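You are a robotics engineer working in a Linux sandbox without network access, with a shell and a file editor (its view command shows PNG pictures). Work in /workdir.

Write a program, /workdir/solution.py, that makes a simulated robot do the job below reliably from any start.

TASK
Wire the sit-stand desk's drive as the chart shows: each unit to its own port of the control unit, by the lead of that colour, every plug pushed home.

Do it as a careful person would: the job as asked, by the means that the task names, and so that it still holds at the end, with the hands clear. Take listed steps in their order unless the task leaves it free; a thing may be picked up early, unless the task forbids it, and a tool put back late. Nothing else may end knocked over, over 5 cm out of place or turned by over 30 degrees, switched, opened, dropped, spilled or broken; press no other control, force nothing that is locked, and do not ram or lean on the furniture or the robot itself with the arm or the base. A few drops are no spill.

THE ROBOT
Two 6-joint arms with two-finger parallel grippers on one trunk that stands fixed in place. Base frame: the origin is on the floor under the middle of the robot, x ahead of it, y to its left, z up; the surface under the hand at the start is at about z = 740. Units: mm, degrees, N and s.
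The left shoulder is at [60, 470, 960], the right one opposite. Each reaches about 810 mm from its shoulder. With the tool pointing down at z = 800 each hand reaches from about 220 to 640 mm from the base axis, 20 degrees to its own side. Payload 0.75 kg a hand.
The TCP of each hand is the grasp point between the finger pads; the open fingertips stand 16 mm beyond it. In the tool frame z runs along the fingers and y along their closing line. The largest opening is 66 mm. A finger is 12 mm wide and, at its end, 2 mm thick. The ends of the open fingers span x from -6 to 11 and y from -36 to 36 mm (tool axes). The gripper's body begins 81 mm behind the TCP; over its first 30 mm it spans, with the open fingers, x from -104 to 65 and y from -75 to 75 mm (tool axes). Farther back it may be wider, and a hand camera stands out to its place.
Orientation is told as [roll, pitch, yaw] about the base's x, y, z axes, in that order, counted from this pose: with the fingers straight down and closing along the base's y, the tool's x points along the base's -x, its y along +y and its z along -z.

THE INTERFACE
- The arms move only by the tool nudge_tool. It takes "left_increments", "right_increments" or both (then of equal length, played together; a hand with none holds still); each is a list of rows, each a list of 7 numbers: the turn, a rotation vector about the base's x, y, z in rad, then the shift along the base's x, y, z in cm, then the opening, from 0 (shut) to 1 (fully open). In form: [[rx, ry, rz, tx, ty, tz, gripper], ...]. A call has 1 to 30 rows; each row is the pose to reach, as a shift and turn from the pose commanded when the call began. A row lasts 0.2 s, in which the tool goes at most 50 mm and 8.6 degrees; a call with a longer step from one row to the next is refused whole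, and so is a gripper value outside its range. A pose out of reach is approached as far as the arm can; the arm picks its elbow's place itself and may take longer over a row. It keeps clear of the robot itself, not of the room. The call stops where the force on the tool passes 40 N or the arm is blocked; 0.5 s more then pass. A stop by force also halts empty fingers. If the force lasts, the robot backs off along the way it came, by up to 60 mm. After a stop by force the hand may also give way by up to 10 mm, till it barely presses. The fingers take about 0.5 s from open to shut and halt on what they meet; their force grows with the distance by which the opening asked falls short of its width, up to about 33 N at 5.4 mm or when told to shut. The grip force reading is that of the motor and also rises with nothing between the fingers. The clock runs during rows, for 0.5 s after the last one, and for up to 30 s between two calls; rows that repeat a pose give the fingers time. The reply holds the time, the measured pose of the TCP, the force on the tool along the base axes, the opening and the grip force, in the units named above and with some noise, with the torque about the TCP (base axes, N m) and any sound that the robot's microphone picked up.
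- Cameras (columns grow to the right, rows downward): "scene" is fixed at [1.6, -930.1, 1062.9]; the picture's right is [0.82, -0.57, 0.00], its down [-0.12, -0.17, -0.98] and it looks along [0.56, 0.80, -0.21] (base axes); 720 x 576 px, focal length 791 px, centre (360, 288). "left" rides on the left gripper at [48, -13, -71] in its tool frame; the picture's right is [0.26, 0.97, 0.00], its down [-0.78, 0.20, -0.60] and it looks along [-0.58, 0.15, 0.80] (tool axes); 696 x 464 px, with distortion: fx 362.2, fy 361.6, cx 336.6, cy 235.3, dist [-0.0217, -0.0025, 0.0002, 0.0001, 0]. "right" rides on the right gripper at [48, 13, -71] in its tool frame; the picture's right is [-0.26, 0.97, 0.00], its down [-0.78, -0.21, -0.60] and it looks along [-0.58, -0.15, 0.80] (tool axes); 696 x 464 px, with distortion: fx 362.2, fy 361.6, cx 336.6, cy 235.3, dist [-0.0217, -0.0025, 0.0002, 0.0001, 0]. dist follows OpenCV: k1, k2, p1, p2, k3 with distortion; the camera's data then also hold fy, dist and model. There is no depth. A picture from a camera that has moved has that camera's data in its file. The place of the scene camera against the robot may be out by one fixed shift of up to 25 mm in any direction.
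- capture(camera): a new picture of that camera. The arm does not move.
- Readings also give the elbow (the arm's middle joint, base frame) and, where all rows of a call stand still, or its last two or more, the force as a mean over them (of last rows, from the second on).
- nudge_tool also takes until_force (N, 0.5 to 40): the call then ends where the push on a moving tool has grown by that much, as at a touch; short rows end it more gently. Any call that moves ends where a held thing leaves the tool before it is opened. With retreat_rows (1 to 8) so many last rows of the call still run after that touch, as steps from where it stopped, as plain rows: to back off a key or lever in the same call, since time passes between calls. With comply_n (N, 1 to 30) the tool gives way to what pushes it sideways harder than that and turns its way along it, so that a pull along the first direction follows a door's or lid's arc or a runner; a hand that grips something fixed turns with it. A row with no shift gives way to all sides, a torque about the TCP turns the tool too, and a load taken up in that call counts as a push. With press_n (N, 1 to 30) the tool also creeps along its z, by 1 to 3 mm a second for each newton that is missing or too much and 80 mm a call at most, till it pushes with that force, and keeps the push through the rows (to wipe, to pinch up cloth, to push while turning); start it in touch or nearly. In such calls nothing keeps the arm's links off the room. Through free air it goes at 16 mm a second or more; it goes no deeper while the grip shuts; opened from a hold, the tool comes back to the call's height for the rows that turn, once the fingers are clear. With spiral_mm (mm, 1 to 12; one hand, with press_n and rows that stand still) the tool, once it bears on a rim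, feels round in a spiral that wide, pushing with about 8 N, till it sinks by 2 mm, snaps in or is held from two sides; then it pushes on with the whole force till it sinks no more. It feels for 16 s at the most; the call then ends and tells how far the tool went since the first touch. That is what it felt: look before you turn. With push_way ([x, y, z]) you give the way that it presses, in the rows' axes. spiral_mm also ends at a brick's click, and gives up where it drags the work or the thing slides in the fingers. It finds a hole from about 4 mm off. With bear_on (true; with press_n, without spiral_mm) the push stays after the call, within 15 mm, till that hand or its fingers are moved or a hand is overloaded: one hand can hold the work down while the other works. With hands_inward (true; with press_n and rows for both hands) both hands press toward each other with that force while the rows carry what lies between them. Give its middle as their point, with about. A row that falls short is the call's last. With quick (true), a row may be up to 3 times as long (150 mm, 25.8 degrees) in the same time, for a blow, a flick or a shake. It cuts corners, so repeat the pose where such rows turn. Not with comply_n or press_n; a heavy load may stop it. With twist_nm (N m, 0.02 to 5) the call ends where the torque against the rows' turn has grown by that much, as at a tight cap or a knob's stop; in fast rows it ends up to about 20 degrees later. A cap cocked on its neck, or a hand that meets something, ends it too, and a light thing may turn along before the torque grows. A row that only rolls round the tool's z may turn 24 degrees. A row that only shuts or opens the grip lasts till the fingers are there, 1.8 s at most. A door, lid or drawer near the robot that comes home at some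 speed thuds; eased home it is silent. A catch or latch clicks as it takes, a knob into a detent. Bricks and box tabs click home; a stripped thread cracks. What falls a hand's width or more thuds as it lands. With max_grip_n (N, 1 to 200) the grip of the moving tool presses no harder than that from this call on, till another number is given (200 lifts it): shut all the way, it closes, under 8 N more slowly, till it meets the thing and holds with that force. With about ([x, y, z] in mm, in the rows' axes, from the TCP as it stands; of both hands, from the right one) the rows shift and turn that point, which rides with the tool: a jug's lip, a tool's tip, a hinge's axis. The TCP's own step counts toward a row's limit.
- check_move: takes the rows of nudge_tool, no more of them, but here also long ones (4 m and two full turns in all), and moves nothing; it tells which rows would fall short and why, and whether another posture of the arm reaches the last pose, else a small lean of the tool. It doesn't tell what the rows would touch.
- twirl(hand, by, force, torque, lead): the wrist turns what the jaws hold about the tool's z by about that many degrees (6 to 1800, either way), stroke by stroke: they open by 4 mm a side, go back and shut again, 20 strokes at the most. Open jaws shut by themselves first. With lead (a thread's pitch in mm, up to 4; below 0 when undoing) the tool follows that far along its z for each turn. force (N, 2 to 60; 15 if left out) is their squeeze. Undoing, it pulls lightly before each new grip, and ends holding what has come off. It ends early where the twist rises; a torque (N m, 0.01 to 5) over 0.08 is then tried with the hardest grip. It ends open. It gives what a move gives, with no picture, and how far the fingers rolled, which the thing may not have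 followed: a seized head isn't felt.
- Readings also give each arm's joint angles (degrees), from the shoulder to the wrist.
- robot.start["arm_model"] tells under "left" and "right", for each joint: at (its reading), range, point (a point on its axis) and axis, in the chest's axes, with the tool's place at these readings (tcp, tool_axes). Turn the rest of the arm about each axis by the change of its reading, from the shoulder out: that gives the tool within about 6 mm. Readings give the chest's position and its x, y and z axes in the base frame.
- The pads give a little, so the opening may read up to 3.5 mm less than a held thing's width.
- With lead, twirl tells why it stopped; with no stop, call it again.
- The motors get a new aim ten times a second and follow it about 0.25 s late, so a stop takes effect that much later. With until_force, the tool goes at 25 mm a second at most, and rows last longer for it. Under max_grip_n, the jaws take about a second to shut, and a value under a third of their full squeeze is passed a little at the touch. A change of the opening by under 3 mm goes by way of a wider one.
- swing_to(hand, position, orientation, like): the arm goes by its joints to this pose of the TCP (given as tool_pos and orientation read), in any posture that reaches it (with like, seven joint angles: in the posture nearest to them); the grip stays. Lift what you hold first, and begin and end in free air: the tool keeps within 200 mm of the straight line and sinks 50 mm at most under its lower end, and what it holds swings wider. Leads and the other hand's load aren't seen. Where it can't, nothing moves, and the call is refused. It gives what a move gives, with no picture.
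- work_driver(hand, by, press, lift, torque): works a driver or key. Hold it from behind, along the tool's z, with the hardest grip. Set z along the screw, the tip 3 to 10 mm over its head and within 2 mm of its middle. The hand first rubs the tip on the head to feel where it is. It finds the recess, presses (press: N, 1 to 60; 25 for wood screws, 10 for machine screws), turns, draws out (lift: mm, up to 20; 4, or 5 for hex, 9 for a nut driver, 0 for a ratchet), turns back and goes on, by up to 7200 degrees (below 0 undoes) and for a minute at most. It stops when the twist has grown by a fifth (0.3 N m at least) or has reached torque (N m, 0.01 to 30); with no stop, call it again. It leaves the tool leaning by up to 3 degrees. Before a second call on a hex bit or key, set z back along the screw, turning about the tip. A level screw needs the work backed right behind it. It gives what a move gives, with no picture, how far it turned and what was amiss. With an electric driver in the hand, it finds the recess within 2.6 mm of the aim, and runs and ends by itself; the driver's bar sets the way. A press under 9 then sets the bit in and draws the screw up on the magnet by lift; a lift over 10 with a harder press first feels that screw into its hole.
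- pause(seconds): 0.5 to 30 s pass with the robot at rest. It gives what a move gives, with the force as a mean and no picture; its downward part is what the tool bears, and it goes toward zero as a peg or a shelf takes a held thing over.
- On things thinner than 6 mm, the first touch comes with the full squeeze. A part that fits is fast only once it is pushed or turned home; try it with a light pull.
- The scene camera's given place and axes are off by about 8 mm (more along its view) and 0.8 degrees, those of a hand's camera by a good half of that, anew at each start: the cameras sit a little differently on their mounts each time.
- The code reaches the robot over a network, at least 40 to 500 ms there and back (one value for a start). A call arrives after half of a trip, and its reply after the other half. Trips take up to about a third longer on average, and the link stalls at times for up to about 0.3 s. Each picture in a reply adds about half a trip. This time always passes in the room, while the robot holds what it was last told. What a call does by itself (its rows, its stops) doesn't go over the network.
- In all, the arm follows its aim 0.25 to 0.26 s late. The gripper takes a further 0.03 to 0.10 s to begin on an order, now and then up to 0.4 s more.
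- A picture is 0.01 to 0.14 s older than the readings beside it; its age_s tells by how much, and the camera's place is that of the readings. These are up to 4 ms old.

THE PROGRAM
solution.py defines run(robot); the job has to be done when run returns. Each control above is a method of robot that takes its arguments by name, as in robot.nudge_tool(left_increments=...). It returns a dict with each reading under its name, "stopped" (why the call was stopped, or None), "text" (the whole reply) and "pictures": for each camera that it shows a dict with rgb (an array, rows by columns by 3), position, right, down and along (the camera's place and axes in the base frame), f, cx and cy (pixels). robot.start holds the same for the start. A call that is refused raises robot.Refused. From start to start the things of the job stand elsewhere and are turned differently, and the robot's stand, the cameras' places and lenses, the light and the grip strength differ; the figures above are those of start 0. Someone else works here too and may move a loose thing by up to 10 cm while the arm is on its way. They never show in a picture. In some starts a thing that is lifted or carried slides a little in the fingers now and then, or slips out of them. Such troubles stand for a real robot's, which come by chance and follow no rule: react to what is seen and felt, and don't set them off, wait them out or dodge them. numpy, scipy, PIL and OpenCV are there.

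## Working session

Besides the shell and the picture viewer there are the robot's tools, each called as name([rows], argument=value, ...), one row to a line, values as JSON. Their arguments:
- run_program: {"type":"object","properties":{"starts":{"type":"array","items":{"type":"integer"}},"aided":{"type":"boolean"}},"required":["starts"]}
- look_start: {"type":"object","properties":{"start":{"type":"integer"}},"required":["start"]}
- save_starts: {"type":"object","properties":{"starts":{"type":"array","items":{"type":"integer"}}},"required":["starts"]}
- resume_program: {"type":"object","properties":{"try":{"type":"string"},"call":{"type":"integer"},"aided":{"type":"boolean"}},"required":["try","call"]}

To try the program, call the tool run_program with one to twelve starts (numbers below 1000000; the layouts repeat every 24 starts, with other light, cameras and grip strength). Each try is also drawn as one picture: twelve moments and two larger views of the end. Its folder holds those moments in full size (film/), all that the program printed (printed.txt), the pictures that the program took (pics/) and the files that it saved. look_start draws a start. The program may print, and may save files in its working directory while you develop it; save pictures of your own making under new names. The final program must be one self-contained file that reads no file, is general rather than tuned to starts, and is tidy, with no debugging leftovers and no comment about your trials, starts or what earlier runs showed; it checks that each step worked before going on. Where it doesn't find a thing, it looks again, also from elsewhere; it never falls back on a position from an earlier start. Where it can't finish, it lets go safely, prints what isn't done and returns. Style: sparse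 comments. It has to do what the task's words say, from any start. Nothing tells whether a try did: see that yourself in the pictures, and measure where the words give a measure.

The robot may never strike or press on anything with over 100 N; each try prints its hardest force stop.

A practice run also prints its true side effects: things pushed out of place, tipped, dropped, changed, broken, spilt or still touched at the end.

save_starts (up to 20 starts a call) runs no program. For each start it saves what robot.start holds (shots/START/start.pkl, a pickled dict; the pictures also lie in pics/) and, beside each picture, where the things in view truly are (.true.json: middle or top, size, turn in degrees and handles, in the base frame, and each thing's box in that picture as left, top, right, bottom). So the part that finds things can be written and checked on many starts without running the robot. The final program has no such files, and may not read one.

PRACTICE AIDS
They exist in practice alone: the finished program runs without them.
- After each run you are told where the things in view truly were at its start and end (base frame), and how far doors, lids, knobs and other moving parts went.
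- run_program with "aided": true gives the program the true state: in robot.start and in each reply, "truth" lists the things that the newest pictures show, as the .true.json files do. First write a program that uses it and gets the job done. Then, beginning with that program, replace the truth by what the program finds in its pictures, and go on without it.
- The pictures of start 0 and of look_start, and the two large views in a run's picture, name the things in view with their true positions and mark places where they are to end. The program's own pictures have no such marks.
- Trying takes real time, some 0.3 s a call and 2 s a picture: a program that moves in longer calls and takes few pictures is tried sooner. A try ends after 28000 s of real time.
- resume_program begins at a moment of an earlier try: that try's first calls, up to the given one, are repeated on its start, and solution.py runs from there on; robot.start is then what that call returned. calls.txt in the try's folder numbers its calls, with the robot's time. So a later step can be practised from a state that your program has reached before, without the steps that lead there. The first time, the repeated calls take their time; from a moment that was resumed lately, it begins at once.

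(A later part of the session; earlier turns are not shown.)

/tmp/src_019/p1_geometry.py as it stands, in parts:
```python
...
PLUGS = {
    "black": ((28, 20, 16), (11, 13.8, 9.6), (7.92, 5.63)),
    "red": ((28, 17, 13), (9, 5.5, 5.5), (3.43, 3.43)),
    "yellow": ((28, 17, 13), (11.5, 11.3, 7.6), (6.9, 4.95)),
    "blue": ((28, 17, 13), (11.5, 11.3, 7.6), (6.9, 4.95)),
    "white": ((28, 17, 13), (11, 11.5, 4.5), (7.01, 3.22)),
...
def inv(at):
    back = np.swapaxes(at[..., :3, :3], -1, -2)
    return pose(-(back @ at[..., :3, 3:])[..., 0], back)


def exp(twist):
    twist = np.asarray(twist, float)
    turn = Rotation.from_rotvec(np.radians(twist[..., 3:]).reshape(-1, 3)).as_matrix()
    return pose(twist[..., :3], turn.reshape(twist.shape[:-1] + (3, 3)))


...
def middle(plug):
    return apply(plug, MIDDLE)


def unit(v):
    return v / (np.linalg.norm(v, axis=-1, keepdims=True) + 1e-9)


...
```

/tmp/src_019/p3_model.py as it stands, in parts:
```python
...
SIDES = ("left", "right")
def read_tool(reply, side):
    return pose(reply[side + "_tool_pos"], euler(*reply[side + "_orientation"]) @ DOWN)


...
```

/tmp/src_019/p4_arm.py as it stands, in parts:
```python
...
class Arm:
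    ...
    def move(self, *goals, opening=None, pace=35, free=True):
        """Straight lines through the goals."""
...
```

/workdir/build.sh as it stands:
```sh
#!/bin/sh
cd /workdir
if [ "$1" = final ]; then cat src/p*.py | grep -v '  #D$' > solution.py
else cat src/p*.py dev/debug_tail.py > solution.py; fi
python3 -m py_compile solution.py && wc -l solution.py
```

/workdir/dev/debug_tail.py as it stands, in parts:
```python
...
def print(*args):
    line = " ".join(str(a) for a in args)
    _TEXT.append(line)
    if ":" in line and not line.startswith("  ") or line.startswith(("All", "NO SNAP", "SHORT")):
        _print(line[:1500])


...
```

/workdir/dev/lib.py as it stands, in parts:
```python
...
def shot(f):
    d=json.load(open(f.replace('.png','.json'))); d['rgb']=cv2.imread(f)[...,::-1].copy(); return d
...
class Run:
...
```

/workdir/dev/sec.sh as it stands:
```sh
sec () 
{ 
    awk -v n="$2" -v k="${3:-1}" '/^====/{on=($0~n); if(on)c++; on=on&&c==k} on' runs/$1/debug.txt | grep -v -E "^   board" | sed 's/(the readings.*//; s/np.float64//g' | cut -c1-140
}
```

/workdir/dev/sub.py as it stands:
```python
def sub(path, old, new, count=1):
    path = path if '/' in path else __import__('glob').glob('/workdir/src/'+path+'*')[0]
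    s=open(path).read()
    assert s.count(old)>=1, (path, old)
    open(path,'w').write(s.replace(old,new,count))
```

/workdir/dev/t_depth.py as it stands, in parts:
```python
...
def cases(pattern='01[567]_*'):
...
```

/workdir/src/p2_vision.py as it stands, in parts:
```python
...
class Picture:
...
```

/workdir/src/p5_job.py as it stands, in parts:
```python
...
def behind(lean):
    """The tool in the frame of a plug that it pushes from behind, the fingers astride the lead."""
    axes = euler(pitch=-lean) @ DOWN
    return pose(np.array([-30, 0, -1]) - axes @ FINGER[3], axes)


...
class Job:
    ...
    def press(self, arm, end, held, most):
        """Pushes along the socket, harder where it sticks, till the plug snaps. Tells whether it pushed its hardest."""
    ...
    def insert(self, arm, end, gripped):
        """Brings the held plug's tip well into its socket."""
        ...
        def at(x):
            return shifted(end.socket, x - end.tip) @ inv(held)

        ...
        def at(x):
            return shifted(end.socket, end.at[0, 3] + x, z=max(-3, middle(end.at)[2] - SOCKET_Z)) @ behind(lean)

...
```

```bash
cd /workdir && . dev/sec.sh; sec 019_start36 "right column" 1 | tail -32 | cut -c1-110
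```

```text
-8 [-18.3    0.24  -0.07   0.03  -0.07  -0.15] [-10.7  -2.2   1.8]
-5 [-15.08  -0.28  -0.09  -0.05  -0.07  -0.06] [-10.7  -3.5   2.7]
-2 [-12.96  -0.83  -0.2   -0.04  -0.07  -0.05] [-10.8  -2.    2.7]
push 0.0 [-11.05  -0.31  -0.7   -0.02  -0.07  -0.04] [-11.1  -2.9   2.1]
push 0.0 [-8.63  0.04 -0.12 -0.1  -0.07  0.06] [-11.6  -3.7   2.4]
push 0.0 [-7.57  0.39 -1.24 -0.11  0.13  0.07] [-11.4  -2.4   1.3]
push 0.0 [-7.19  0.5  -1.36 -0.1   0.23 -0.02] [-12.5  -3.3   2.6]
push 3.5 [-6.28 -0.01 -0.96  0.03  0.33  0.3 ] [-16.5  -2.5  -1. ]
push 3.5 [-5.38  0.05 -1.26  0.03  0.33  0.11] [-17.6  -3.7  -1.8]
push 7.0 [-3.34  0.07  0.24  0.15  0.33  0.14] [-21.9  -4.3  -3.4]
push 7.0 [-2.53  0.08  0.13  0.15  0.33  0.14] [-23.   -4.2   1.3]
push 10.5 [-1.33  0.31  0.12  0.06  0.34 -0.06] [-28.6  -5.1  -1.7]
push 10.5 [-0.42  0.09  0.22  0.06  0.33  0.14] [-27.   -4.2  -2.3]
push 10.5 [0.41 0.25 0.03 0.07 0.24 0.04] [-26.3  -4.7  -3.1]
   !! 594 781.7 ['heard: snap']
   [pic 75] call 598 right
seat right column False [0.97 0.95 0.75 0.82] 0.8 81 [ 0.17  0.02  0.13 -1.5   0.96 -0.89]
behind [-1.3   0.24  1.11  0.14  0.07 -0.16] [-9.8 -3.6  1.4] 9.9
push 0.0 [-0.96  0.29 -0.69  0.06  0.29 -0.09] [-11.4  -2.9   3. ]
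push 3.5 [-0.75  0.31 -0.65  0.05  0.57 -0.09] [-15.1  -3.6   1.9]
push 7.0 [ 0.18  0.54 -0.11 -0.02  0.49 -0.  ] [-18.8  -2.8  -1.2]
push 7.0 [ 0.6   0.03  0.13 -0.02  0.4  -0.3 ] [-16.7  -2.5   0.5]
push 10.5 [ 0.98  0.3   0.19  0.09  0.48 -0.16] [-21.7  -1.5  -0.9]
push 14.0 [ 1.26  0.01  0.67 -0.12  0.49 -0.24] [-30.5  -2.5   0.3]
push 17.5 [ 1.46 -0.38  0.77 -0.12  0.47 -0.24] [-36.   -5.   -0.3]
push 21.0 [ 1.64  0.16  1.41 -0.02  0.6  -0.49] [-36.6  -5.5  -6.3]
   !! 611 802.5 ['stopped in row 3 (right hand): the force on the tool passed its limit at 40 N 
push 24.5 [ 0.95  0.76  1.38 -0.09  1.22 -0.58] [-1.4  0.3 -0.7]
   [pic 76] call 617 right
seat right column True [1.21 0.99 0.74 0.78] 0.79 84 [ 0.2   0.14 -0.04 -1.07  0.14 -0.12]
   [pic 77] call 620 left
found 0.4 [-77.15 231.56   5.59] [-0.07 -1.3  38.8 ]
```

```bash
cd /workdir && python3 - <<'E'
import sys,re; sys.path.insert(0,'/workdir/dev')
from sub import sub
sub('p5','''            arm.move(at(-13), pace=7)
''','''            arm.move(at(-13), pace=7)
            end.snapped |= arm.snapped
''')
sub('p5','''            depth, hardest = self.press(arm, end, inv(behind(lean)), 15 if end.snapped else 25)
''','''            depth, hardest = self.press(arm, end, inv(behind(lean)), 15 if end.snapped or arm.snapped else 25)
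''')
E
sed -n '/def shove/,/def release/p' src/p5_job.py; ./build.sh; . dev/sec.sh; for s in 25 34; do grep -E "^(====|NOT IN|SLID)" runs/019_start$s/debug.txt | cut -c1-40 | tr '\n' '|' ; echo; done
```

```text
    def shove(self, arm, end):
        """Pushes a plug that stands in its socket home from behind, where it can't slide in the fingers."""
        lean = max(LEANS, key=lambda lean: self.ease(arm, end.socket @ behind(lean)) - abs(lean - 24) / 25)

        def at(x):
            return shifted(end.socket, end.at[0, 3] + x, z=max(-3, middle(end.at)[2] - SOCKET_Z)) @ behind(lean)

        arm.grip(end.width + 10)
        for _ in range(3):
            arm.move(at(-8), at(-14), opening=end.width + 10, pace=7, free=False)
            arm.move(at(-18), pace=7)
            arm.move(at(-13), pace=7)
            end.snapped |= arm.snapped
            self.verify(self.look(arm), end)
            if end.misses or end.hanging:
                raise Setback("it isn't properly in the socket")
            if end.home and end.snapped:
                return
            for x in (-8, -4):
                arm.move(at(x), pace=7)
            arm.grip(9.5)
            arm.move(at(-2), pace=7, free=False)
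            print("behind", log(inv(end.socket) @ arm.tool @ inv(behind(lean))), arm.force, arm.gap)  #D
            depth, hardest = self.press(arm, end, inv(behind(lean)), 15 if end.snapped or arm.snapped else 25)
            end.snapped |= hardest and depth > 0
            if arm.snapped or hardest:
                return
            print("NO SNAP")  #D

    def release(self, arm, end):
1552 solution.py
==== KEYS blue right 15 True False [-13.|NOT IN|SLID|NOT IN|==== M1 black right 15 True False [-13.8|==== DC red left 25 True False [-16.48  |==== M2 black right 15 True False [-13.8|==== SENSE yellow left 35 True False [-1|==== USB white right 15 True False [-13.|==== power supply red left 15 True False|SLID|==== keypad blue right 9 True False [-12|SLID|NOT IN|==== left column black left 9 True False|==== right column black right 9 True Fal|NOT IN|NOT IN|SLID|==== bump sensor yellow left 15 True Fal|==== charge pad white right 15 True Fals|SLID|
==== SENSE yellow left 45 True False [-2|==== DC red left 25 True False [-16.48  |==== KEYS blue right 15 True False [-13.|==== M1 black left 35 False False [-38.1|==== M1 black right 25 True False [-16.4|==== M2 black right 15 True False [-13.8|NOT IN|SLID|NOT IN|==== SENSE yellow left 45 True False [-2|==== USB white right 15 True False [-13.|==== power supply red left 15 True False|==== keypad blue right 9 True False [-12|==== left column black left 12 True Fals|==== right column black right 12 True Fa|==== bump sensor yellow left 15 True Fal|SLID|NOT IN|==== charge pad white right 15 True Fals|==== DC red left 15 True True [-13.83   |
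```

```bash
cd /workdir && cat > dev/t_mnt.py <<'E'
exec(open('/workdir/dev/t_depth.py').read().split("if __name__")[0])
C=list(cases(sys.argv[1]))
for d in sorted(glob.glob('/workdir/runs/'+sys.argv[1])):
    name=os.path.basename(d); r=Run(name); line=name
    for side in SIDES:
        given=inv(read_tool(r.LOG[0][2],side))@Picture(shot(r.dir+f'/pics/000_{side}.png')).read
        P=[p for p in r.PICS if p['side']==side]
        c=[c for c in C if c['run']==name and c['side']==side]
        st=[next(s for s in x['stall'] if s>-6.5) for x in c if not x['notin'] and any(s>-6.5 for s in x['stall'])]
        line+=' | %s %s notin %d/%d z %.1f stall %.1f'%(side[0],(P[-1]['mount'][:3,3]-given[:3,3]).round(1),sum(x['notin'] for x in c),len(c),np.median([x['chk'][2] for x in c]),np.median(st))
    print(line)
E
python3 dev/t_mnt.py '01[89]_*';  . dev/sec.sh; sec 019_start25 KEYS 1 | grep -v "^-[85]" | head -44 | cut -c1-120
```

```text
018_start13 | l [-3.3  0.3 -3.4] notin 0/3 z 0.5 stall -5.4 | r [-4.   0.7  1.5] notin 1/10 z -0.5 stall -5.1
018_start15 | l [-1.9 -2.6  2.5] notin 1/7 z 0.7 stall -5.2 | r [11.2 -0.7 -1.8] notin 0/6 z -0.5 stall -5.4
018_start2 | l [-1.9 -2.3 -0.6] notin 0/6 z 0.5 stall -5.4 | r [ 4.6 -1.1 -7.6] notin 0/6 z -0.3 stall -5.1
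018_start21 | l [ 2.2  0.7 -1.3] notin 0/5 z 0.3 stall -4.1 | r [ 8.1  3.3 -8. ] notin 0/7 z -0.4 stall -4.9
018_start22 | l [ 0.3 -3.  -8.8] notin 0/6 z 0.8 stall -5.2 | r [-1.8  0.1 -7.1] notin 3/9 z -0.1 stall -4.3
018_start23 | l [ 4.7 -5.9 -9. ] notin 0/6 z 0.7 stall -5.6 | r [ 4.9 -2.3 -5.1] notin 0/6 z -0.4 stall -5.4
018_start6 | l [ 2.8 -1.1  0.7] notin 0/6 z 0.4 stall -5.5 | r [1.6 1.5 4.1] notin 0/6 z -0.6 stall -5.5
018_start7 | l [-0.4  0.5  4. ] notin 0/4 z 0.3 stall -5.6 | r [ 0.8 -4.5 -2.2] notin 5/14 z -0.5 stall -5.2
019_start24 | l [ 6.3 -3.3 -8.3] notin 0/3 z 0.6 stall -4.8 | r [-1.1 -0.3  1.9] notin 1/10 z -0.4 stall -5.1
019_start25 | l [ 2.9 -0.3 -2.6] notin 0/5 z 0.5 stall -4.0 | r [-5.3 -5.1  3.5] notin 5/12 z 0.0 stall -4.8
019_start27 | l [-0.2  2.5  2.7] notin 1/4 z 0.2 stall -5.3 | r [5.5 2.  3.4] notin 0/9 z -0.7 stall -5.1
019_start28 | l [-2.8 -2.7  1.8] notin 0/6 z 0.5 stall -5.3 | r [ 4.9  7.  -8.6] notin 0/6 z -0.4 stall -5.2
019_start29 | l [ 3.3  1.3 -4.6] notin 0/5 z 0.2 stall -5.5 | r [ 2.4 -0.3 -7.9] notin 0/7 z -0.3 stall -4.9
019_start32 | l [ 5.2 -1.8 -9.6] notin 0/3 z 0.5 stall -5.3 | r [ 3.4  2.3 -3.1] notin 0/9 z -0.6 stall -4.7
019_start33 | l [-1.1  0.2  0.6] notin 0/5 z 0.5 stall -5.7 | r [ 1.6 -2.3 -1.2] notin 1/8 z -0.3 stall -4.5
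019_start34 | l [ 7.2 -0.2 -7. ] notin 1/6 z 0.1 stall -5.8 | r [-3.6  3.6 -0.7] notin 2/9 z -0.4 stall -5.0
019_start35 | l [ 5.9 -0.9 -4.6] notin 0/5 z 0.7 stall -5.5 | r [-0.7 -1.   4.8] notin 0/7 z -0.6 stall -5.9
019_start36 | l [ 3.   1.1 -8.5] notin 0/6 z 0.3 stall -4.6 | r [ 6.9 -0.7 -9.5] notin 1/7 z -0.2 stall -5.4
019_start38 | l [ 2.7  3.3 -4.2] notin 0/3 z 0.2 stall -4.9 | r [ 0.2 -2.9  9.2] notin 0/9 z -0.3 stall -5.0
019_start40 | l [2.1 3.  5.6] notin 0/3 z 0.2 stall -4.9 | r [-0.3 -0.2 -4.1] notin 0/9 z -0.4 stall -5.5
==== KEYS blue right 15 True False [-13.83   0.    12.13]
   [pic 8] call 20 right
follow 0.97 [-1.88 -1.42  1.38  0.13 -0.54  0.95]
gap 15.8 offset [ 0.39  0.14 -0.21  0.21  0.13  0.07]
   [pic 9] call 30 right
check 0.74 [-1.56 -0.08  1.33  0.19 -1.57  0.2 ] 0.77 [-1.84 -0.08  1.65  0.18 -1.78  0.08]
nearer -2.0
   [pic 10] call 35 right
check 0.69 [-1.51 -0.    1.27  0.15 -0.84  0.37] 0.76 [-1.96  0.01  1.72  0.12 -1.32  0.18]
nearer -2.0
-2 [-13.05  -0.38  -1.05   0.18   0.15  -0.11] [-7.7 -8.5  1.8]
push 0.0 [-10.86   0.34  -0.48   0.12   0.15  -0.02] [-8.4 -8.5  2.5]
push 0.0 [-9.27  0.75 -0.71  0.13  0.16 -0.01] [-7.8 -7.7  3. ]
push 0.0 [-8.21  1.06 -0.94  0.15  0.24 -0.01] [-8.  -8.1  2.2]
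push 0.0 [-8.15  1.07 -0.96  0.05  0.35  0.07] [-8.9 -7.9  1.3]
push 3.5 [-7.98  0.86 -0.9  -0.32  0.54  0.28] [-13.3  -9.8  -0.3]
push 7.0 [-7.5   0.8  -1.22 -0.34  0.54  0.08] [-18.3 -10.5  -0.9]
push 10.5 [-7.11  0.87 -1.52 -0.33  0.56 -0.01] [-22.3  -9.   -4.2]
NOT IN
   [pic 11] call 52 right
check 0.71 [-1.51 -0.08  1.28  0.15 -1.55  0.22] 0.79 [-1.81 -0.04  1.61  0.14 -1.74  0.11]
SLID
nearer -2.0
   [pic 12] call 57 right
check 0.72 [-0.06  0.04  0.04  0.08  0.29  0.07] 0.72 [-0.12  0.05  0.07  0.07  0.49  0.05]
nearer -2.0
-2 [-13.67   0.12  -0.18   0.07  -0.1    0.14] [-8.3 -7.2  2. ]
push 0.0 [-11.86  -0.48   0.4   -0.    -0.09   0.13] [-7.9 -7.5  1.9]
push 0.0 [-10.06  -0.9    0.07   0.01  -0.09   0.13] [-8.7 -7.6  2.8]
push 0.0 [-8.64  0.36 -0.19  0.02  0.09  0.24] [-8.2 -8.   1.8]
push 0.0 [-8.21  0.64 -0.62 -0.07  0.2   0.22] [-9.1 -8.2  1.5]
push 3.5 [-8.3   0.63 -0.74 -0.16  0.41  0.11] [-9.  -4.9  1.1]
push 7.0 [-8.07  0.65 -0.74 -0.09  0.33 -0.27] [-14.9  -6.3  -3.3]
push 10.5 [-7.83  0.56 -0.96 -0.27  0.41 -0.01] [-21.1  -8.1  -3.7]
NOT IN
   [pic 13] call 74 right
check 0.81 [-0.    0.   -0.01  0.08  0.04 -0.03] 0.79 [-0.03  0.02  0.01  0.08  0.1  -0.02]
nearer -2.0
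   [pic 14] call 79 right
check 0.76 [-0.06  0.03  0.02  0.07  0.33  0.02] 0.76 [-0.11  0.03  0.06  0.06  0.5  -0.  ]
nearer -2.0
-2 [-13.89  -0.68   0.18  -0.17  -0.13   0.13] [-8.  -8.6  2.2]
push 0.0 [-11.81  -0.7   -0.15  -0.26  -0.15   0.2 ] [-7.6 -7.4  1.1]
push 0.0 [-10.25  -0.55   0.8    0.04   0.17  -0.3 ] [-7.8 -7.4  2.7]
```

```bash
cd /workdir && cat > dev/t_near.py <<'E'
exec(open('/workdir/dev/t_depth.py').read().split("if __name__")[0])
runs={};X=[]
for c in cases(sys.argv[1]):
    r=runs.setdefault(c['run'],Run(c['run'])); p=r.by[c['pic']]; sign=1 if c['side']=='left' else -1
    k=c['chk']; seen=p['held'][1]@exp(k[8:14] if c['last'] else k[1:7])
    place=middle(seen); sight=unit(p['mount'][:3,3]-place); n=0.7*(0.35*sign-place[1])/sight[1]
    st=[s for s in c['stall'] if s>-6.5]
    X.append((n,c['notin'],st[0] if st and not c['notin'] else np.nan,c['P'][-1,1]+PLUGS[c['colour']][1][0] if c['notin'] else np.nan,c['P'][-1,1] if not c['notin'] else np.nan))
    if c['notin'] or n<-2: print(c['run'],c['end'][:6],c['side'][0],c['lean'],'n %.1f'%n,'NOTIN' if c['notin'] else '',np.array(X[-1][2:]),c['P'][-1,2:4])
X=np.array(X,float)
for lo,hi in ((-9,-3),(-3,-2),(-2,-1),(-1,0),(0,1),(1,2),(2,9)):
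    S=X[(X[:,0]>lo)&(X[:,0]<=hi)]; print(lo,hi,len(S),'notin',S[:,1].sum(),np.nanmedian(S[:,2:],0))
E
python3 dev/t_near.py '01[89]_*' 2>/dev/null
```

```text
018_start13 DC r 25 n 0.4 NOTIN [ nan 2.38  nan] [-0.1  -0.44]
018_start15 M1 l 25 n 3.3 NOTIN [  nan -1.88   nan] [-1.59 -2.  ]
018_start21 SENSE l 45 n -2.3  [-2.54   nan -1.36] [-0.07 -0.73]
018_start22 M2 r 20 n -0.9 NOTIN [ nan 2.42  nan] [0.14 0.52]
018_start22 M2 r 20 n -0.8 NOTIN [nan 2.6 nan] [0.4  0.24]
018_start22 M2 r 20 n -0.7 NOTIN [ nan 2.18  nan] [-0.01  1.53]
018_start22 charge r 15 n -2.1  [-3.76   nan -2.14] [-0.12 -1.14]
018_start7 M1 r 30 n 5.7 NOTIN [ nan 4.27  nan] [0.16 0.16]
018_start7 M1 r 30 n -2.2 NOTIN [ nan 3.76  nan] [0.75 0.2 ]
018_start7 M1 r 30 n 5.6 NOTIN [  nan -1.58   nan] [ 1.08 -1.78]
018_start7 M1 r 30 n 3.8 NOTIN [ nan 4.47  nan] [0.7  0.83]
018_start7 M2 r 15 n 1.0 NOTIN [ nan 1.69  nan] [ 2.3  -0.33]
018_start7 USB r 9 n -2.8  [-5.89   nan -5.54] [ 1.78 -0.91]
019_start24 KEYS r 15 n 0.7 NOTIN [  nan -0.15   nan] [ 2.21 -1.49]
019_start25 KEYS r 15 n -2.4 NOTIN [ nan 4.39  nan] [ 0.87 -1.52]
019_start25 KEYS r 15 n -2.7 NOTIN [ nan 3.67  nan] [ 0.56 -0.96]
019_start25 KEYS r 15 n -2.6  [-6.45   nan -1.73] [ 0.3  -0.66]
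019_start25 M2 r 15 n -2.4  [-3.51   nan -2.8 ] [ 0.53 -0.82]
019_start25 USB r 15 n -2.4  [-5.36   nan -3.81] [ 0.62 -0.81]
019_start25 keypad r 9 n -2.9 NOTIN [nan 2.8 nan] [ 0.04 -0.76]
019_start25 keypad r 9 n -3.5  [-6.2    nan -1.52] [0.68 0.13]
019_start25 right  r 9 n -4.1 NOTIN [ nan 2.82  nan] [ 0.41 -0.44]
019_start25 right  r 9 n -4.0 NOTIN [ nan 2.85  nan] [-0.21 -0.76]
019_start25 right  r 9 n -4.1  [-3.55   nan -0.17] [ 0.15 -0.33]
019_start25 charge r 15 n -6.8  [  nan   nan -3.63] [0.28 0.09]
019_start27 bump s l 30 n 2.4 NOTIN [  nan -0.77   nan] [-2.11  0.62]
019_start33 M2 r 15 n -2.7 NOTIN [ nan 3.82  nan] [ 0.99 -0.43]
019_start33 SENSE l 45 n -2.2  [  nan   nan -3.75] [-1.32  0.28]
019_start34 M2 r 15 n 0.9 NOTIN [ nan 1.69  nan] [1.46 0.21]
019_start34 M2 r 15 n 0.2 NOTIN [ nan 2.44  nan] [ 1.14 -0.07]
019_start34 left c l 12 n -2.3  [-6.16   nan  2.96] [ 0.46 -0.98]
019_start34 right  r 12 n -2.2  [-6.37   nan -0.75] [-0.25  0.36]
019_start34 bump s l 15 n -1.4 NOTIN [ nan 1.23  nan] [-1.71 -0.08]
019_start36 KEYS r 20 n 0.5 NOTIN [ nan 0.11  nan] [ 1.36 -0.87]
019_start36 USB r 40 n -2.3  [-6.25   nan -3.43] [-0.75  1.64]
-9 -3 5 notin 2.0 [-4.88  2.83 -1.52]
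-3 -2 15 notin 5.0 [-5.89  3.76 -2.47]
-2 -1 21 notin 1.0 [-5.34  1.23 -1.5 ]
-1 0 55 notin 3.0 [-5.41  2.42 -2.21]
0 1 100 notin 6.0 [-5.12  1.69 -2.08]
1 2 49 notin 0.0 [-5.19   nan -3.11]
2 9 18 notin 5.0 [-5.36 -0.77 -1.16]
```

```bash
cd /workdir && python3 - <<'E'
import sys,re; sys.path.insert(0,'/workdir/dev')
from sub import sub
sub('p5','/ sight[1], -2, 4.5)','/ sight[1], -4.5, 4.5)')
E
./build.sh
```

```text
1552 solution.py
```

run_program(starts=[26,30,31,37,39,41,42,43,44,45,46,47])

```text
start 26: the program ran to its end; ended at 873 s after 694 calls; force stops 0; side effects: none; picture: runs/020_start26/film.png
truly, at the start (base frame, mm): motor lead middle [293.0, 188.0, 742.0]; motor lead plug middle [390.0, 400.0, 748.0], turned -81.0 degrees; motor lead plug middle [449.0, 14.0, 748.0], turned -81.0 degrees; red lead middle [354.0, 227.0, 743.0]; red lead plug middle [453.0, 368.0, 746.0], turned -87.0 degrees; red lead plug middle [457.0, 89.0, 746.0], turned -92.0 degrees; yellow lead middle [365.0, 214.0, 743.0]; yellow lead plug middle [422.0, 302.0, 746.0], turned -86.0 degrees; yellow lead plug middle [452.0, 145.0, 746.0], turned -80.0 degrees; motor lead middle [301.0, -196.0, 742.0]; motor lead plug middle [370.0, -421.0, 748.0], turned -106.0 degrees; motor lead plug middle [480.0, -47.0, 748.0], turned -106.0 degrees; blue lead middle [305.0, -220.0, 743.0]; blue lead plug middle [391.0, -370.0, 746.0], turned -96.0 degrees; blue lead plug middle [421.0, -92.0, 746.0], turned -97.0 degrees; white lead middle [358.0, -298.0, 743.0]
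truly, at the end (base frame, mm): motor lead middle [381.0, 207.0, 754.0]; motor lead plug middle [521.0, 375.0, 782.0], turned -90.0 degrees; motor lead plug middle [521.0, 45.0, 782.0], turned -90.0 degrees; red lead middle [409.0, 172.0, 759.0]; red lead plug middle [521.0, 265.0, 782.0], turned -90.0 degrees; red lead plug middle [521.0, 85.0, 782.0], turned -90.0 degrees; yellow lead middle [451.0, 90.0, 775.0]; yellow lead plug middle [522.0, 175.0, 782.0], turned -90.0 degrees; yellow lead plug middle [522.0, 5.0, 782.0], turned -90.0 degrees; motor lead middle [382.0, -234.0, 754.0]; motor lead plug middle [521.0, -405.0, 783.0], turned -90.0 degrees; motor lead plug middle [521.0, -74.0, 783.0], turned -92.0 degrees; blue lead middle [409.0, -202.0, 759.0]; blue lead plug middle [523.0, -295.0, 782.0], turned -90.0 degrees; blue lead plug middle [522.0, -115.0, 782.0], turned -91.0 degrees; white lead middle [451.0, -107.0, 778.0]
SHORT USB 1.2
All twelve plugs are home.

start 30: the program ran to its end; ended at 855 s after 709 calls; force stops 0; side effects: none; picture: runs/020_start30/film.png
truly, at the start (base frame, mm): motor lead middle [285.0, 203.0, 743.0]; motor lead plug middle [402.0, 406.0, 748.0], turned -86.0 degrees; motor lead plug middle [428.0, 17.0, 748.0], turned -86.0 degrees; red lead middle [288.0, 203.0, 743.0]; red lead plug middle [373.0, 352.0, 746.0], turned -85.0 degrees; red lead plug middle [402.0, 74.0, 746.0], turned -84.0 degrees; yellow lead middle [313.0, 267.0, 743.0]; yellow lead plug middle [419.0, 299.0, 746.0], turned -123.0 degrees; yellow lead plug middle [326.0, 157.0, 746.0], turned -123.0 degrees; motor lead middle [265.0, -222.0, 742.0]; motor lead plug middle [334.0, -445.0, 748.0], turned -106.0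 degrees; motor lead plug middle [442.0, -70.0, 748.0], turned -106.0 degrees; blue lead middle [315.0, -267.0, 744.0]; blue lead plug middle [411.0, -409.0, 746.0], turned -93.0 degrees; blue lead plug middle [426.0, -130.0, 746.0], turned -91.0 degrees; white lead middle [301.0, -262.0, 743.0]
truly, at the end (base frame, mm): motor lead middle [332.0, 204.0, 754.0]; motor lead plug middle [471.0, 375.0, 783.0], turned -90.0 degrees; motor lead plug middle [471.0, 44.0, 782.0], turned -88.0 degrees; red lead middle [358.0, 174.0, 760.0]; red lead plug middle [470.0, 265.0, 783.0], turned -90.0 degrees; red lead plug middle [471.0, 85.0, 782.0], turned -90.0 degrees; yellow lead middle [401.0, 89.0, 776.0]; yellow lead plug middle [472.0, 175.0, 782.0], turned -90.0 degrees; yellow lead plug middle [472.0, 5.0, 782.0], turned -89.0 degrees; motor lead middle [332.0, -236.0, 753.0]; motor lead plug middle [471.0, -405.0, 782.0], turned -90.0 degrees; motor lead plug middle [471.0, -75.0, 782.0], turned -90.0 degrees; blue lead middle [358.0, -204.0, 760.0]; blue lead plug middle [472.0, -295.0, 782.0], turned -90.0 degrees; blue lead plug middle [472.0, -115.0, 782.0], turned -90.0 degrees; white lead middle [401.0, -120.0, 772.0]
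NO SNAP
NO SNAP
left column: it won't go in
All twelve plugs are home.

start 31: the program ran to its end; ended at 810 s after 665 calls; force stops 0; side effects: none; picture: runs/020_start31/film.png
truly, at the start (base frame, mm): motor lead middle [261.0, 149.0, 743.0]; motor lead plug middle [389.0, 344.0, 748.0], turned -90.0 degrees; motor lead plug middle [390.0, -46.0, 748.0], turned -90.0 degrees; red lead middle [344.0, 159.0, 744.0]; red lead plug middle [429.0, 304.0, 746.0], turned -87.0 degrees; red lead plug middle [457.0, 31.0, 746.0], turned -83.0 degrees; yellow lead middle [328.0, 157.0, 744.0]; yellow lead plug middle [406.0, 240.0, 747.0], turned -91.0 degrees; yellow lead plug middle [394.0, 72.0, 746.0], turned -90.0 degrees; motor lead middle [238.0, -331.0, 741.0]; motor lead plug middle [395.0, -505.0, 748.0], turned -81.0 degrees; motor lead plug middle [334.0, -119.0, 748.0], turned -81.0 degrees; blue lead middle [276.0, -236.0, 744.0]; blue lead plug middle [431.0, -306.0, 746.0], turned -60.0 degrees; blue lead plug middle [301.0, -68.0, 746.0], turned -64.0 degrees; white lead middle [353.0, -283.0, 743.0]
truly, at the end (base frame, mm): motor lead middle [332.0, 159.0, 754.0]; motor lead plug middle [471.0, 325.0, 783.0], turned -90.0 degrees; motor lead plug middle [471.0, -5.0, 783.0], turned -89.0 degrees; red lead middle [387.0, 104.0, 769.0]; red lead plug middle [471.0, 215.0, 782.0], turned -90.0 degrees; red lead plug middle [471.0, 35.0, 782.0], turned -89.0 degrees; yellow lead middle [401.0, 41.0, 775.0]; yellow lead plug middle [472.0, 125.0, 782.0], turned -90.0 degrees; yellow lead plug middle [472.0, -45.0, 782.0], turned -91.0 degrees; motor lead middle [331.0, -293.0, 754.0]; motor lead plug middle [471.0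, -455.0, 783.0], turned -90.0 degrees; motor lead plug middle [471.0, -125.0, 783.0], turned -90.0 degrees; blue lead middle [359.0, -251.0, 759.0]; blue lead plug middle [472.0, -345.0, 782.0], turned -90.0 degrees; blue lead plug middle [472.0, -165.0, 782.0], turned -91.0 degrees; white lead middle [400.0, -170.0, 775.0]
All twelve plugs are home.

start 37: the program ran to its end; ended at 1008 s after 674 calls; force stops 0; side effects: none; picture: runs/020_start37/film.png
truly, at the start (base frame, mm): motor lead middle [239.0, 105.0, 743.0]; motor lead plug middle [356.0, 311.0, 748.0], turned -86.0 degrees; motor lead plug middle [374.0, -77.0, 748.0], turned -87.0 degrees; red lead middle [232.0, 75.0, 742.0]; red lead plug middle [296.0, 239.0, 746.0], turned -72.0 degrees; red lead plug middle [363.0, -33.0, 746.0], turned -76.0 degrees; yellow lead middle [343.0, 146.0, 743.0]; yellow lead plug middle [404.0, 239.0, 746.0], turned -83.0 degrees; yellow lead plug middle [424.0, 70.0, 746.0], turned -83.0 degrees; motor lead middle [235.0, -338.0, 727.0]; motor lead plug middle [359.0, -536.0, 748.0], turned -94.0 degrees; motor lead plug middle [366.0, -146.0, 748.0], turned -88.0 degrees; blue lead middle [305.0, -368.0, 743.0]; blue lead plug middle [427.0, -489.0, 746.0], turned -80.0 degrees; blue lead plug middle [380.0, -213.0, 746.0], turned -81.0 degrees; white lead middle [322.0, -328.0, 745.0]
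truly, at the end (base frame, mm): motor lead middle [338.0, 117.0, 755.0]; motor lead plug middle [471.0, 275.0, 782.0], turned -90.0 degrees; motor lead plug middle [471.0, -55.0, 782.0], turned -89.0 degrees; red lead middle [356.0, 74.0, 760.0]; red lead plug middle [471.0, 165.0, 782.0], turned -90.0 degrees; red lead plug middle [471.0, -15.0, 782.0], turned -90.0 degrees; yellow lead middle [401.0, -10.0, 775.0]; yellow lead plug middle [472.0, 75.0, 782.0], turned -90.0 degrees; yellow lead plug middle [473.0, -95.0, 782.0], turned -90.0 degrees; motor lead middle [331.0, -337.0, 754.0]; motor lead plug middle [471.0, -505.0, 783.0], turned -90.0 degrees; motor lead plug middle [472.0, -175.0, 782.0], turned -90.0 degrees; blue lead middle [359.0, -303.0, 759.0]; blue lead plug middle [473.0, -395.0, 782.0], turned -90.0 degrees; blue lead plug middle [472.0, -215.0, 782.0], turned -90.0 degrees; white lead middle [401.0, -220.0, 775.0]
All twelve plugs are home.

start 39: the program ran to its end; ended at 2448 s after 1896 calls; force stops 1, the hardest at 40 N; side effects: none; picture: runs/020_start39/film.png
truly, at the start (base frame, mm): motor lead middle [304.0, 248.0, 743.0]; motor lead plug middle [450.0, 429.0, 748.0], turned -96.0 degrees; motor lead plug middle [412.0, 41.0, 748.0], turned -96.0 degrees; red lead middle [373.0, 216.0, 743.0]; red lead plug middle [462.0, 363.0, 746.0], turned -86.0 degrees; red lead plug middle [482.0, 84.0, 746.0], turned -86.0 degrees; yellow lead middle [391.0, 239.0, 743.0]; yellow lead plug middle [472.0, 316.0, 746.0], turned -97.0 degrees; yellow lead plug middle [453.0, 147.0, 746.0], turned -97.0 degrees; motor lead middle [338.0, -263.0, 743.0]; motor lead plug middle [458.0, -460.0, 748.0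], turned -93.0 degrees; motor lead plug middle [471.0, -69.0, 748.0], turned -92.0 degrees; blue lead middle [359.0, -242.0, 743.0]; blue lead plug middle [449.0, -395.0, 746.0], turned -97.0 degrees; blue lead plug middle [468.0, -116.0, 746.0], turned -99.0 degrees; white lead middle [336.0, -181.0, 746.0]
truly, at the end (base frame, mm): motor lead middle [382.0, 201.0, 754.0]; motor lead plug middle [521.0, 375.0, 783.0], turned -89.0 degrees; motor lead plug middle [521.0, 45.0, 783.0], turned -90.0 degrees; red lead middle [366.0, 199.0, 745.0]; red lead plug middle [509.0, 266.0, 746.0], turned -114.0 degrees; red lead plug middle [429.0, 86.0, 747.0], turned -83.0 degrees; yellow lead middle [450.0, 89.0, 776.0]; yellow lead plug middle [522.0, 174.0, 782.0], turned -87.0 degrees; yellow lead plug middle [522.0, 5.0, 782.0], turned -90.0 degrees; motor lead middle [382.0, -243.0, 754.0]; motor lead plug middle [521.0, -405.0, 783.0], turned -91.0 degrees; motor lead plug middle [521.0, -75.0, 782.0], turned -90.0 degrees; blue lead middle [408.0, -204.0, 759.0]; blue lead plug middle [522.0, -295.0, 782.0], turned -90.0 degrees; blue lead plug middle [522.0, -115.0, 782.0], turned -90.0 degrees; white lead middle [450.0, -120.0, 776.0]
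DC: it isn't properly in the socket
DC: the fingers missed it
NO SNAP
SHORT USB 1.16
power supply: it isn't properly in the socket
left column: it isn't properly in the socket
DC: it isn't properly in the socket
power supply: the fingers missed it
left column: the fingers missed it
DC: the fingers missed it
power supply: it isn't properly in the socket
left column: it isn't properly in the socket
DC: stopped in row 4 (left hand): the force on the tool passed its limit at 40 N (the readings are from after the stop); the commanded pose is now the measured one
power supply: the fingers missed it
left column: the fingers missed it
DC: it isn't properly in the socket
power supply: it isn't properly in the socket
left column: it isn't properly in the socket
DC: the fingers missed it
power supply: the fingers missed it
left column: the fingers missed it
DC: it isn't properly in the socket
power supply: it isn't properly in the socket
left column: it isn't properly in the socket
DC: the fingers missed it
power supply: the fingers missed it
power supply: it isn't properly in the socket
left column: the fingers missed it
SHORT left column 1.93
M1: the fingers missed it
M1: the fingers missed it
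Not plugged in: DC, power supply.

start 41: the program ran to its end; ended at 1094 s after 814 calls; force stops 0; side effects: none; picture: runs/020_start41/film.png
truly, at the start (base frame, mm): motor lead middle [265.0, 112.0, 726.0]; motor lead plug middle [420.0, 285.0, 748.0], turned -95.0 degrees; motor lead plug middle [361.0, -99.0, 749.0], turned -100.0 degrees; red lead middle [391.0, 135.0, 743.0]; red lead plug middle [508.0, 261.0, 746.0], turned -98.0 degrees; red lead plug middle [471.0, -17.0, 746.0], turned -97.0 degrees; yellow lead middle [336.0, 50.0, 744.0]; yellow lead plug middle [426.0, 116.0, 747.0], turned -103.0 degrees; yellow lead plug middle [386.0, -48.0, 746.0], turned -102.0 degrees; motor lead middle [313.0, -370.0, 743.0]; motor lead plug middle [433.0, -565.0, 748.0], turned -93.0 degrees; motor lead plug middle [440.0, -175.0, 748.0], turned -92.0 degrees; blue lead middle [296.0, -373.0, 743.0]; blue lead plug middle [429.0, -478.0, 746.0], turned -75.0 degrees; blue lead plug middle [361.0, -207.0, 746.0], turned -70.0 degrees; white lead middle [385.0, -302.0, 743.0]
truly, at the end (base frame, mm): motor lead middle [381.0, 108.0, 754.0]; motor lead plug middle [521.0, 275.0, 783.0], turned -90.0 degrees; motor lead plug middle [521.0, -55.0, 782.0], turned -90.0 degrees; red lead middle [408.0, 74.0, 759.0]; red lead plug middle [521.0, 165.0, 782.0], turned -90.0 degrees; red lead plug middle [520.0, -15.0, 782.0], turned -91.0 degrees; yellow lead middle [451.0, -10.0, 775.0]; yellow lead plug middle [522.0, 75.0, 782.0], turned -90.0 degrees; yellow lead plug middle [522.0, -95.0, 782.0], turned -90.0 degrees; motor lead middle [392.0, -344.0, 755.0]; motor lead plug middle [521.0, -505.0, 782.0], turned -90.0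 degrees; motor lead plug middle [521.0, -175.0, 782.0], turned -91.0 degrees; blue lead middle [410.0, -292.0, 760.0]; blue lead plug middle [522.0, -395.0, 783.0], turned -90.0 degrees; blue lead plug middle [522.0, -214.0, 782.0], turned -93.0 degrees; white lead middle [450.0, -219.0, 775.0]
right column: it isn't properly in the socket
right column: the fingers missed it
All twelve plugs are home.

start 42: the program ran to its end; ended at 795 s after 651 calls; force stops 0; side effects: none; picture: runs/020_start42/film.png
truly, at the start (base frame, mm): motor lead middle [292.0, 78.0, 742.0]; motor lead plug middle [409.0, 280.0, 748.0], turned -87.0 degrees; motor lead plug middle [430.0, -110.0, 748.0], turned -87.0 degrees; red lead middle [361.0, 83.0, 744.0]; red lead plug middle [457.0, 226.0, 746.0], turned -88.0 degrees; red lead plug middle [466.0, -52.0, 746.0], turned -87.0 degrees; yellow lead middle [353.0, 79.0, 744.0]; yellow lead plug middle [420.0, 165.0, 747.0], turned -88.0 degrees; yellow lead plug middle [432.0, 9.0, 746.0], turned -78.0 degrees; motor lead middle [377.0, -351.0, 743.0]; motor lead plug middle [507.0, -543.0, 748.0], turned -89.0 degrees; motor lead plug middle [502.0, -153.0, 748.0], turned -91.0 degrees; blue lead middle [307.0, -323.0, 743.0]; blue lead plug middle [427.0, -455.0, 746.0], turned -87.0 degrees; blue lead plug middle [391.0, -175.0, 747.0], turned -85.0 degrees; white lead middle [428.0, -343.0, 743.0]
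truly, at the end (base frame, mm): motor lead middle [381.0, 66.0, 753.0]; motor lead plug middle [521.0, 225.0, 782.0], turned -90.0 degrees; motor lead plug middle [521.0, -105.0, 782.0], turned -90.0 degrees; red lead middle [438.0, 5.0, 768.0]; red lead plug middle [520.0, 115.0, 782.0], turned -90.0 degrees; red lead plug middle [521.0, -65.0, 782.0], turned -89.0 degrees; yellow lead middle [451.0, -59.0, 774.0]; yellow lead plug middle [522.0, 25.0, 782.0], turned -89.0 degrees; yellow lead plug middle [522.0, -145.0, 782.0], turned -90.0 degrees; motor lead middle [392.0, -376.0, 753.0]; motor lead plug middle [521.0, -555.0, 782.0], turned -90.0 degrees; motor lead plug middle [521.0, -225.0, 782.0], turned -90.0 degrees; blue lead middle [407.0, -354.0, 759.0]; blue lead plug middle [522.0, -445.0, 782.0], turned -90.0 degrees; blue lead plug middle [522.0, -265.0, 782.0], turned -90.0 degrees; white lead middle [451.0, -270.0, 775.0]
All twelve plugs are home.

start 43: the program ran to its end; ended at 963 s after 641 calls; force stops 0; side effects: none; picture: runs/020_start43/film.png
truly, at the start (base frame, mm): motor lead middle [247.0, 9.0, 711.0]; motor lead plug middle [310.0, 233.0, 749.0], turned -69.0 degrees; motor lead plug middle [416.0, -145.0, 748.0], turned -79.0 degrees; red lead middle [360.0, 34.0, 743.0]; red lead plug middle [398.0, 201.0, 746.0], turned -67.0 degrees; red lead plug middle [505.0, -58.0, 746.0], turned -67.0 degrees; yellow lead middle [430.0, 121.0, 743.0]; yellow lead plug middle [497.0, 211.0, 746.0], turned -86.0 degrees; yellow lead plug middle [507.0, 41.0, 746.0], turned -86.0 degrees; motor lead middle [307.0, -419.0, 743.0]; motor lead plug middle [453.0, -601.0, 748.0], turned -84.0 degrees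; motor lead plug middle [416.0, -213.0, 748.0], turned -85.0 degrees; blue lead middle [352.0, -393.0, 743.0]; blue lead plug middle [448.0, -536.0, 746.0], turned -92.0 degrees; blue lead plug middle [458.0, -256.0, 746.0], turned -92.0 degrees; white lead middle [410.0, -355.0, 743.0]
truly, at the end (base frame, mm): motor lead middle [381.0, 56.0, 754.0]; motor lead plug middle [521.0, 225.0, 783.0], turned -90.0 degrees; motor lead plug middle [521.0, -105.0, 782.0], turned -90.0 degrees; red lead middle [408.0, 23.0, 759.0]; red lead plug middle [521.0, 115.0, 783.0], turned -90.0 degrees; red lead plug middle [520.0, -65.0, 782.0], turned -91.0 degrees; yellow lead middle [451.0, -60.0, 776.0]; yellow lead plug middle [522.0, 25.0, 783.0], turned -90.0 degrees; yellow lead plug middle [522.0, -145.0, 782.0], turned -90.0 degrees; motor lead middle [382.0, -392.0, 754.0]; motor lead plug middle [522.0, -555.0, 782.0], turned -90.0 degrees; motor lead plug middle [521.0, -225.0, 782.0], turned -90.0 degrees; blue lead middle [410.0, -349.0, 760.0]; blue lead plug middle [523.0, -445.0, 782.0], turned -90.0 degrees; blue lead plug middle [523.0, -264.0, 782.0], turned -90.0 degrees; white lead middle [451.0, -270.0, 776.0]
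All twelve plugs are home.

start 44: the program ran to its end; ended at 1065 s after 805 calls; force stops 1, the hardest at 40 N; side effects: none; picture: runs/020_start44/film.png
truly, at the start (base frame, mm): motor lead middle [294.0, 91.0, 743.0]; motor lead plug middle [390.0, 303.0, 748.0], turned -81.0 degrees; motor lead plug middle [453.0, -82.0, 748.0], turned -83.0 degrees; red lead middle [335.0, 46.0, 743.0]; red lead plug middle [483.0, 132.0, 746.0], turned -117.0 degrees; red lead plug middle [366.0, -122.0, 746.0], turned -112.0 degrees; yellow lead middle [359.0, 120.0, 744.0]; yellow lead plug middle [422.0, 211.0, 746.0], turned -85.0 degrees; yellow lead plug middle [439.0, 40.0, 746.0], turned -87.0 degrees; motor lead middle [292.0, -371.0, 742.0]; motor lead plug middle [431.0, -558.0, 748.0], turned -87.0 degrees; motor lead plug middle [408.0, -169.0, 748.0], turned -87.0 degrees; blue lead middle [302.0, -367.0, 743.0]; blue lead plug middle [418.0, -495.0, 746.0], turned -84.0 degrees; blue lead plug middle [388.0, -217.0, 746.0], turned -84.0 degrees; white lead middle [416.0, -303.0, 743.0]
truly, at the end (base frame, mm): motor lead middle [408.0, 50.0, 755.0]; motor lead plug middle [521.0, 275.0, 782.0], turned -90.0 degrees; motor lead plug middle [521.0, -175.0, 782.0], turned -91.0 degrees; red lead middle [410.0, 70.0, 757.0]; red lead plug middle [521.0, 165.0, 782.0], turned -90.0 degrees; red lead plug middle [520.0, -15.0, 782.0], turned -89.0 degrees; yellow lead middle [449.0, -18.0, 772.0]; yellow lead plug middle [522.0, 75.0, 782.0], turned -90.0 degrees; yellow lead plug middle [522.0, -95.0, 782.0], turned -90.0 degrees; motor lead middle [399.0, -279.0, 754.0]; motor lead plug middle [521.0, -505.0, 783.0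], turned -90.0 degrees; motor lead plug middle [522.0, -55.0, 782.0], turned -90.0 degrees; blue lead middle [412.0, -301.0, 759.0]; blue lead plug middle [522.0, -395.0, 782.0], turned -90.0 degrees; blue lead plug middle [522.0, -214.0, 782.0], turned -91.0 degrees; white lead middle [450.0, -220.0, 778.0]
M2: it isn't where it was
SHORT M1 0.0
SHORT SENSE 0.86
All twelve plugs are home.

start 45: the program ran to its end; ended at 860 s after 672 calls; force stops 0; side effects: none; picture: runs/020_start45/film.png
truly, at the start (base frame, mm): motor lead middle [268.0, 172.0, 743.0]; motor lead plug middle [439.0, 335.0, 748.0], turned -101.0 degrees; motor lead plug middle [358.0, -47.0, 748.0], turned -102.0 degrees; red lead middle [287.0, 179.0, 743.0]; red lead plug middle [369.0, 325.0, 747.0], turned -87.0 degrees; red lead plug middle [400.0, 49.0, 746.0], turned -83.0 degrees; yellow lead middle [334.0, 243.0, 743.0]; yellow lead plug middle [441.0, 275.0, 746.0], turned -124.0 degrees; yellow lead plug middle [347.0, 133.0, 746.0], turned -124.0 degrees; motor lead middle [264.0, -322.0, 743.0]; motor lead plug middle [424.0, -492.0, 748.0], turned -80.0 degrees; motor lead plug middle [356.0, -108.0, 748.0], turned -80.0 degrees; blue lead middle [319.0, -276.0, 743.0]; blue lead plug middle [389.0, -433.0, 747.0], turned -100.0 degrees; blue lead plug middle [447.0, -160.0, 746.0], turned -102.0 degrees; white lead middle [374.0, -375.0, 743.0]
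truly, at the end (base frame, mm): motor lead middle [345.0, 149.0, 754.0]; motor lead plug middle [471.0, 325.0, 783.0], turned -90.0 degrees; motor lead plug middle [471.0, -5.0, 782.0], turned -90.0 degrees; red lead middle [360.0, 114.0, 760.0]; red lead plug middle [471.0, 215.0, 782.0], turned -90.0 degrees; red lead plug middle [471.0, 35.0, 782.0], turned -89.0 degrees; yellow lead middle [401.0, 38.0, 775.0]; yellow lead plug middle [472.0, 125.0, 782.0], turned -90.0 degrees; yellow lead plug middle [472.0, -46.0, 782.0], turned -88.0 degrees; motor lead middle [332.0, -292.0, 753.0]; motor lead plug middle [471.0, -455.0, 783.0], turned -90.0 degrees; motor lead plug middle [471.0, -125.0, 782.0], turned -90.0 degrees; blue lead middle [359.0, -254.0, 759.0]; blue lead plug middle [472.0, -345.0, 783.0], turned -90.0 degrees; blue lead plug middle [472.0, -165.0, 782.0], turned -91.0 degrees; white lead middle [400.0, -170.0, 775.0]
All twelve plugs are home.

start 46: the program ran to its end; ended at 1103 s after 796 calls; force stops 0; side effects: none; picture: runs/020_start46/film.png
truly, at the start (base frame, mm): motor lead middle [305.0, 320.0, 743.0]; motor lead plug middle [426.0, 525.0, 748.0], turned -88.0 degrees; motor lead plug middle [440.0, 135.0, 748.0], turned -87.0 degrees; red lead middle [321.0, 189.0, 745.0]; red lead plug middle [444.0, 308.0, 746.0], turned -101.0 degrees; red lead plug middle [392.0, 35.0, 746.0], turned -99.0 degrees; yellow lead middle [358.0, 320.0, 743.0]; yellow lead plug middle [454.0, 372.0, 746.0], turned -113.0 degrees; yellow lead plug middle [393.0, 213.0, 746.0], turned -113.0 degrees; motor lead middle [220.0, -206.0, 719.0]; motor lead plug middle [352.0, -394.0, 749.0], turned -90.0 degrees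; motor lead plug middle [335.0, -7.0, 750.0], turned -85.0 degrees; blue lead middle [249.0, -155.0, 742.0]; blue lead plug middle [308.0, -318.0, 746.0], turned -106.0 degrees; blue lead plug middle [386.0, -49.0, 746.0], turned -106.0 degrees; white lead middle [311.0, -155.0, 743.0]
truly, at the end (base frame, mm): motor lead middle [331.0, 262.0, 754.0]; motor lead plug middle [471.0, 425.0, 783.0], turned -89.0 degrees; motor lead plug middle [471.0, 95.0, 782.0], turned -90.0 degrees; red lead middle [360.0, 225.0, 760.0]; red lead plug middle [471.0, 315.0, 782.0], turned -90.0 degrees; red lead plug middle [470.0, 135.0, 782.0], turned -89.0 degrees; yellow lead middle [400.0, 139.0, 775.0]; yellow lead plug middle [472.0, 225.0, 782.0], turned -89.0 degrees; yellow lead plug middle [473.0, 55.0, 782.0], turned -90.0 degrees; motor lead middle [331.0, -187.0, 754.0]; motor lead plug middle [472.0, -355.0, 782.0], turned -90.0 degrees; motor lead plug middle [471.0, -25.0, 782.0], turned -91.0 degrees; blue lead middle [359.0, -152.0, 759.0]; blue lead plug middle [473.0, -245.0, 782.0], turned -90.0 degrees; blue lead plug middle [472.0, -65.0, 782.0], turned -91.0 degrees; white lead middle [400.0, -70.0, 775.0]
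M1: it won't go in
All twelve plugs are home.

start 47: the program ran to its end; ended at 970 s after 751 calls; force stops 1, the hardest at 40 N; side effects: none; picture: runs/020_start47/film.png
truly, at the start (base frame, mm): motor lead middle [343.0, 260.0, 743.0]; motor lead plug middle [482.0, 447.0, 748.0], turned -93.0 degrees; motor lead plug middle [459.0, 58.0, 748.0], turned -93.0 degrees; red lead middle [406.0, 211.0, 743.0]; red lead plug middle [502.0, 378.0, 746.0], turned -93.0 degrees; red lead plug middle [487.0, 98.0, 746.0], turned -93.0 degrees; yellow lead middle [340.0, 186.0, 743.0]; yellow lead plug middle [403.0, 278.0, 746.0], turned -84.0 degrees; yellow lead plug middle [420.0, 109.0, 746.0], turned -84.0 degrees; motor lead middle [357.0, -252.0, 743.0]; motor lead plug middle [494.0, -441.0, 748.0], turned -88.0 degrees; motor lead plug middle [476.0, -51.0, 748.0], turned -87.0 degrees; blue lead middle [310.0, -252.0, 744.0]; blue lead plug middle [398.0, -401.0, 747.0], turned -96.0 degrees; blue lead plug middle [424.0, -122.0, 747.0], turned -96.0 degrees; white lead middle [393.0, -317.0, 743.0]
truly, at the end (base frame, mm): motor lead middle [381.0, 214.0, 755.0]; motor lead plug middle [521.0, 375.0, 783.0], turned -90.0 degrees; motor lead plug middle [520.0, 44.0, 783.0], turned -89.0 degrees; red lead middle [432.0, 121.0, 771.0]; red lead plug middle [521.0, 265.0, 782.0], turned -90.0 degrees; red lead plug middle [520.0, 84.0, 782.0], turned -87.0 degrees; yellow lead middle [450.0, 89.0, 775.0]; yellow lead plug middle [522.0, 175.0, 782.0], turned -89.0 degrees; yellow lead plug middle [522.0, 5.0, 782.0], turned -90.0 degrees; motor lead middle [382.0, -242.0, 754.0]; motor lead plug middle [521.0,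 -405.0, 783.0], turned -90.0 degrees; motor lead plug middle [521.0, -75.0, 782.0], turned -90.0 degrees; blue lead middle [409.0, -202.0, 759.0]; blue lead plug middle [522.0, -295.0, 783.0], turned -90.0 degrees; blue lead plug middle [522.0, -114.0, 782.0], turned -91.0 degrees; white lead middle [450.0, -120.0, 775.0]
KEYS: it isn't where it was
All twelve plugs are home.
```

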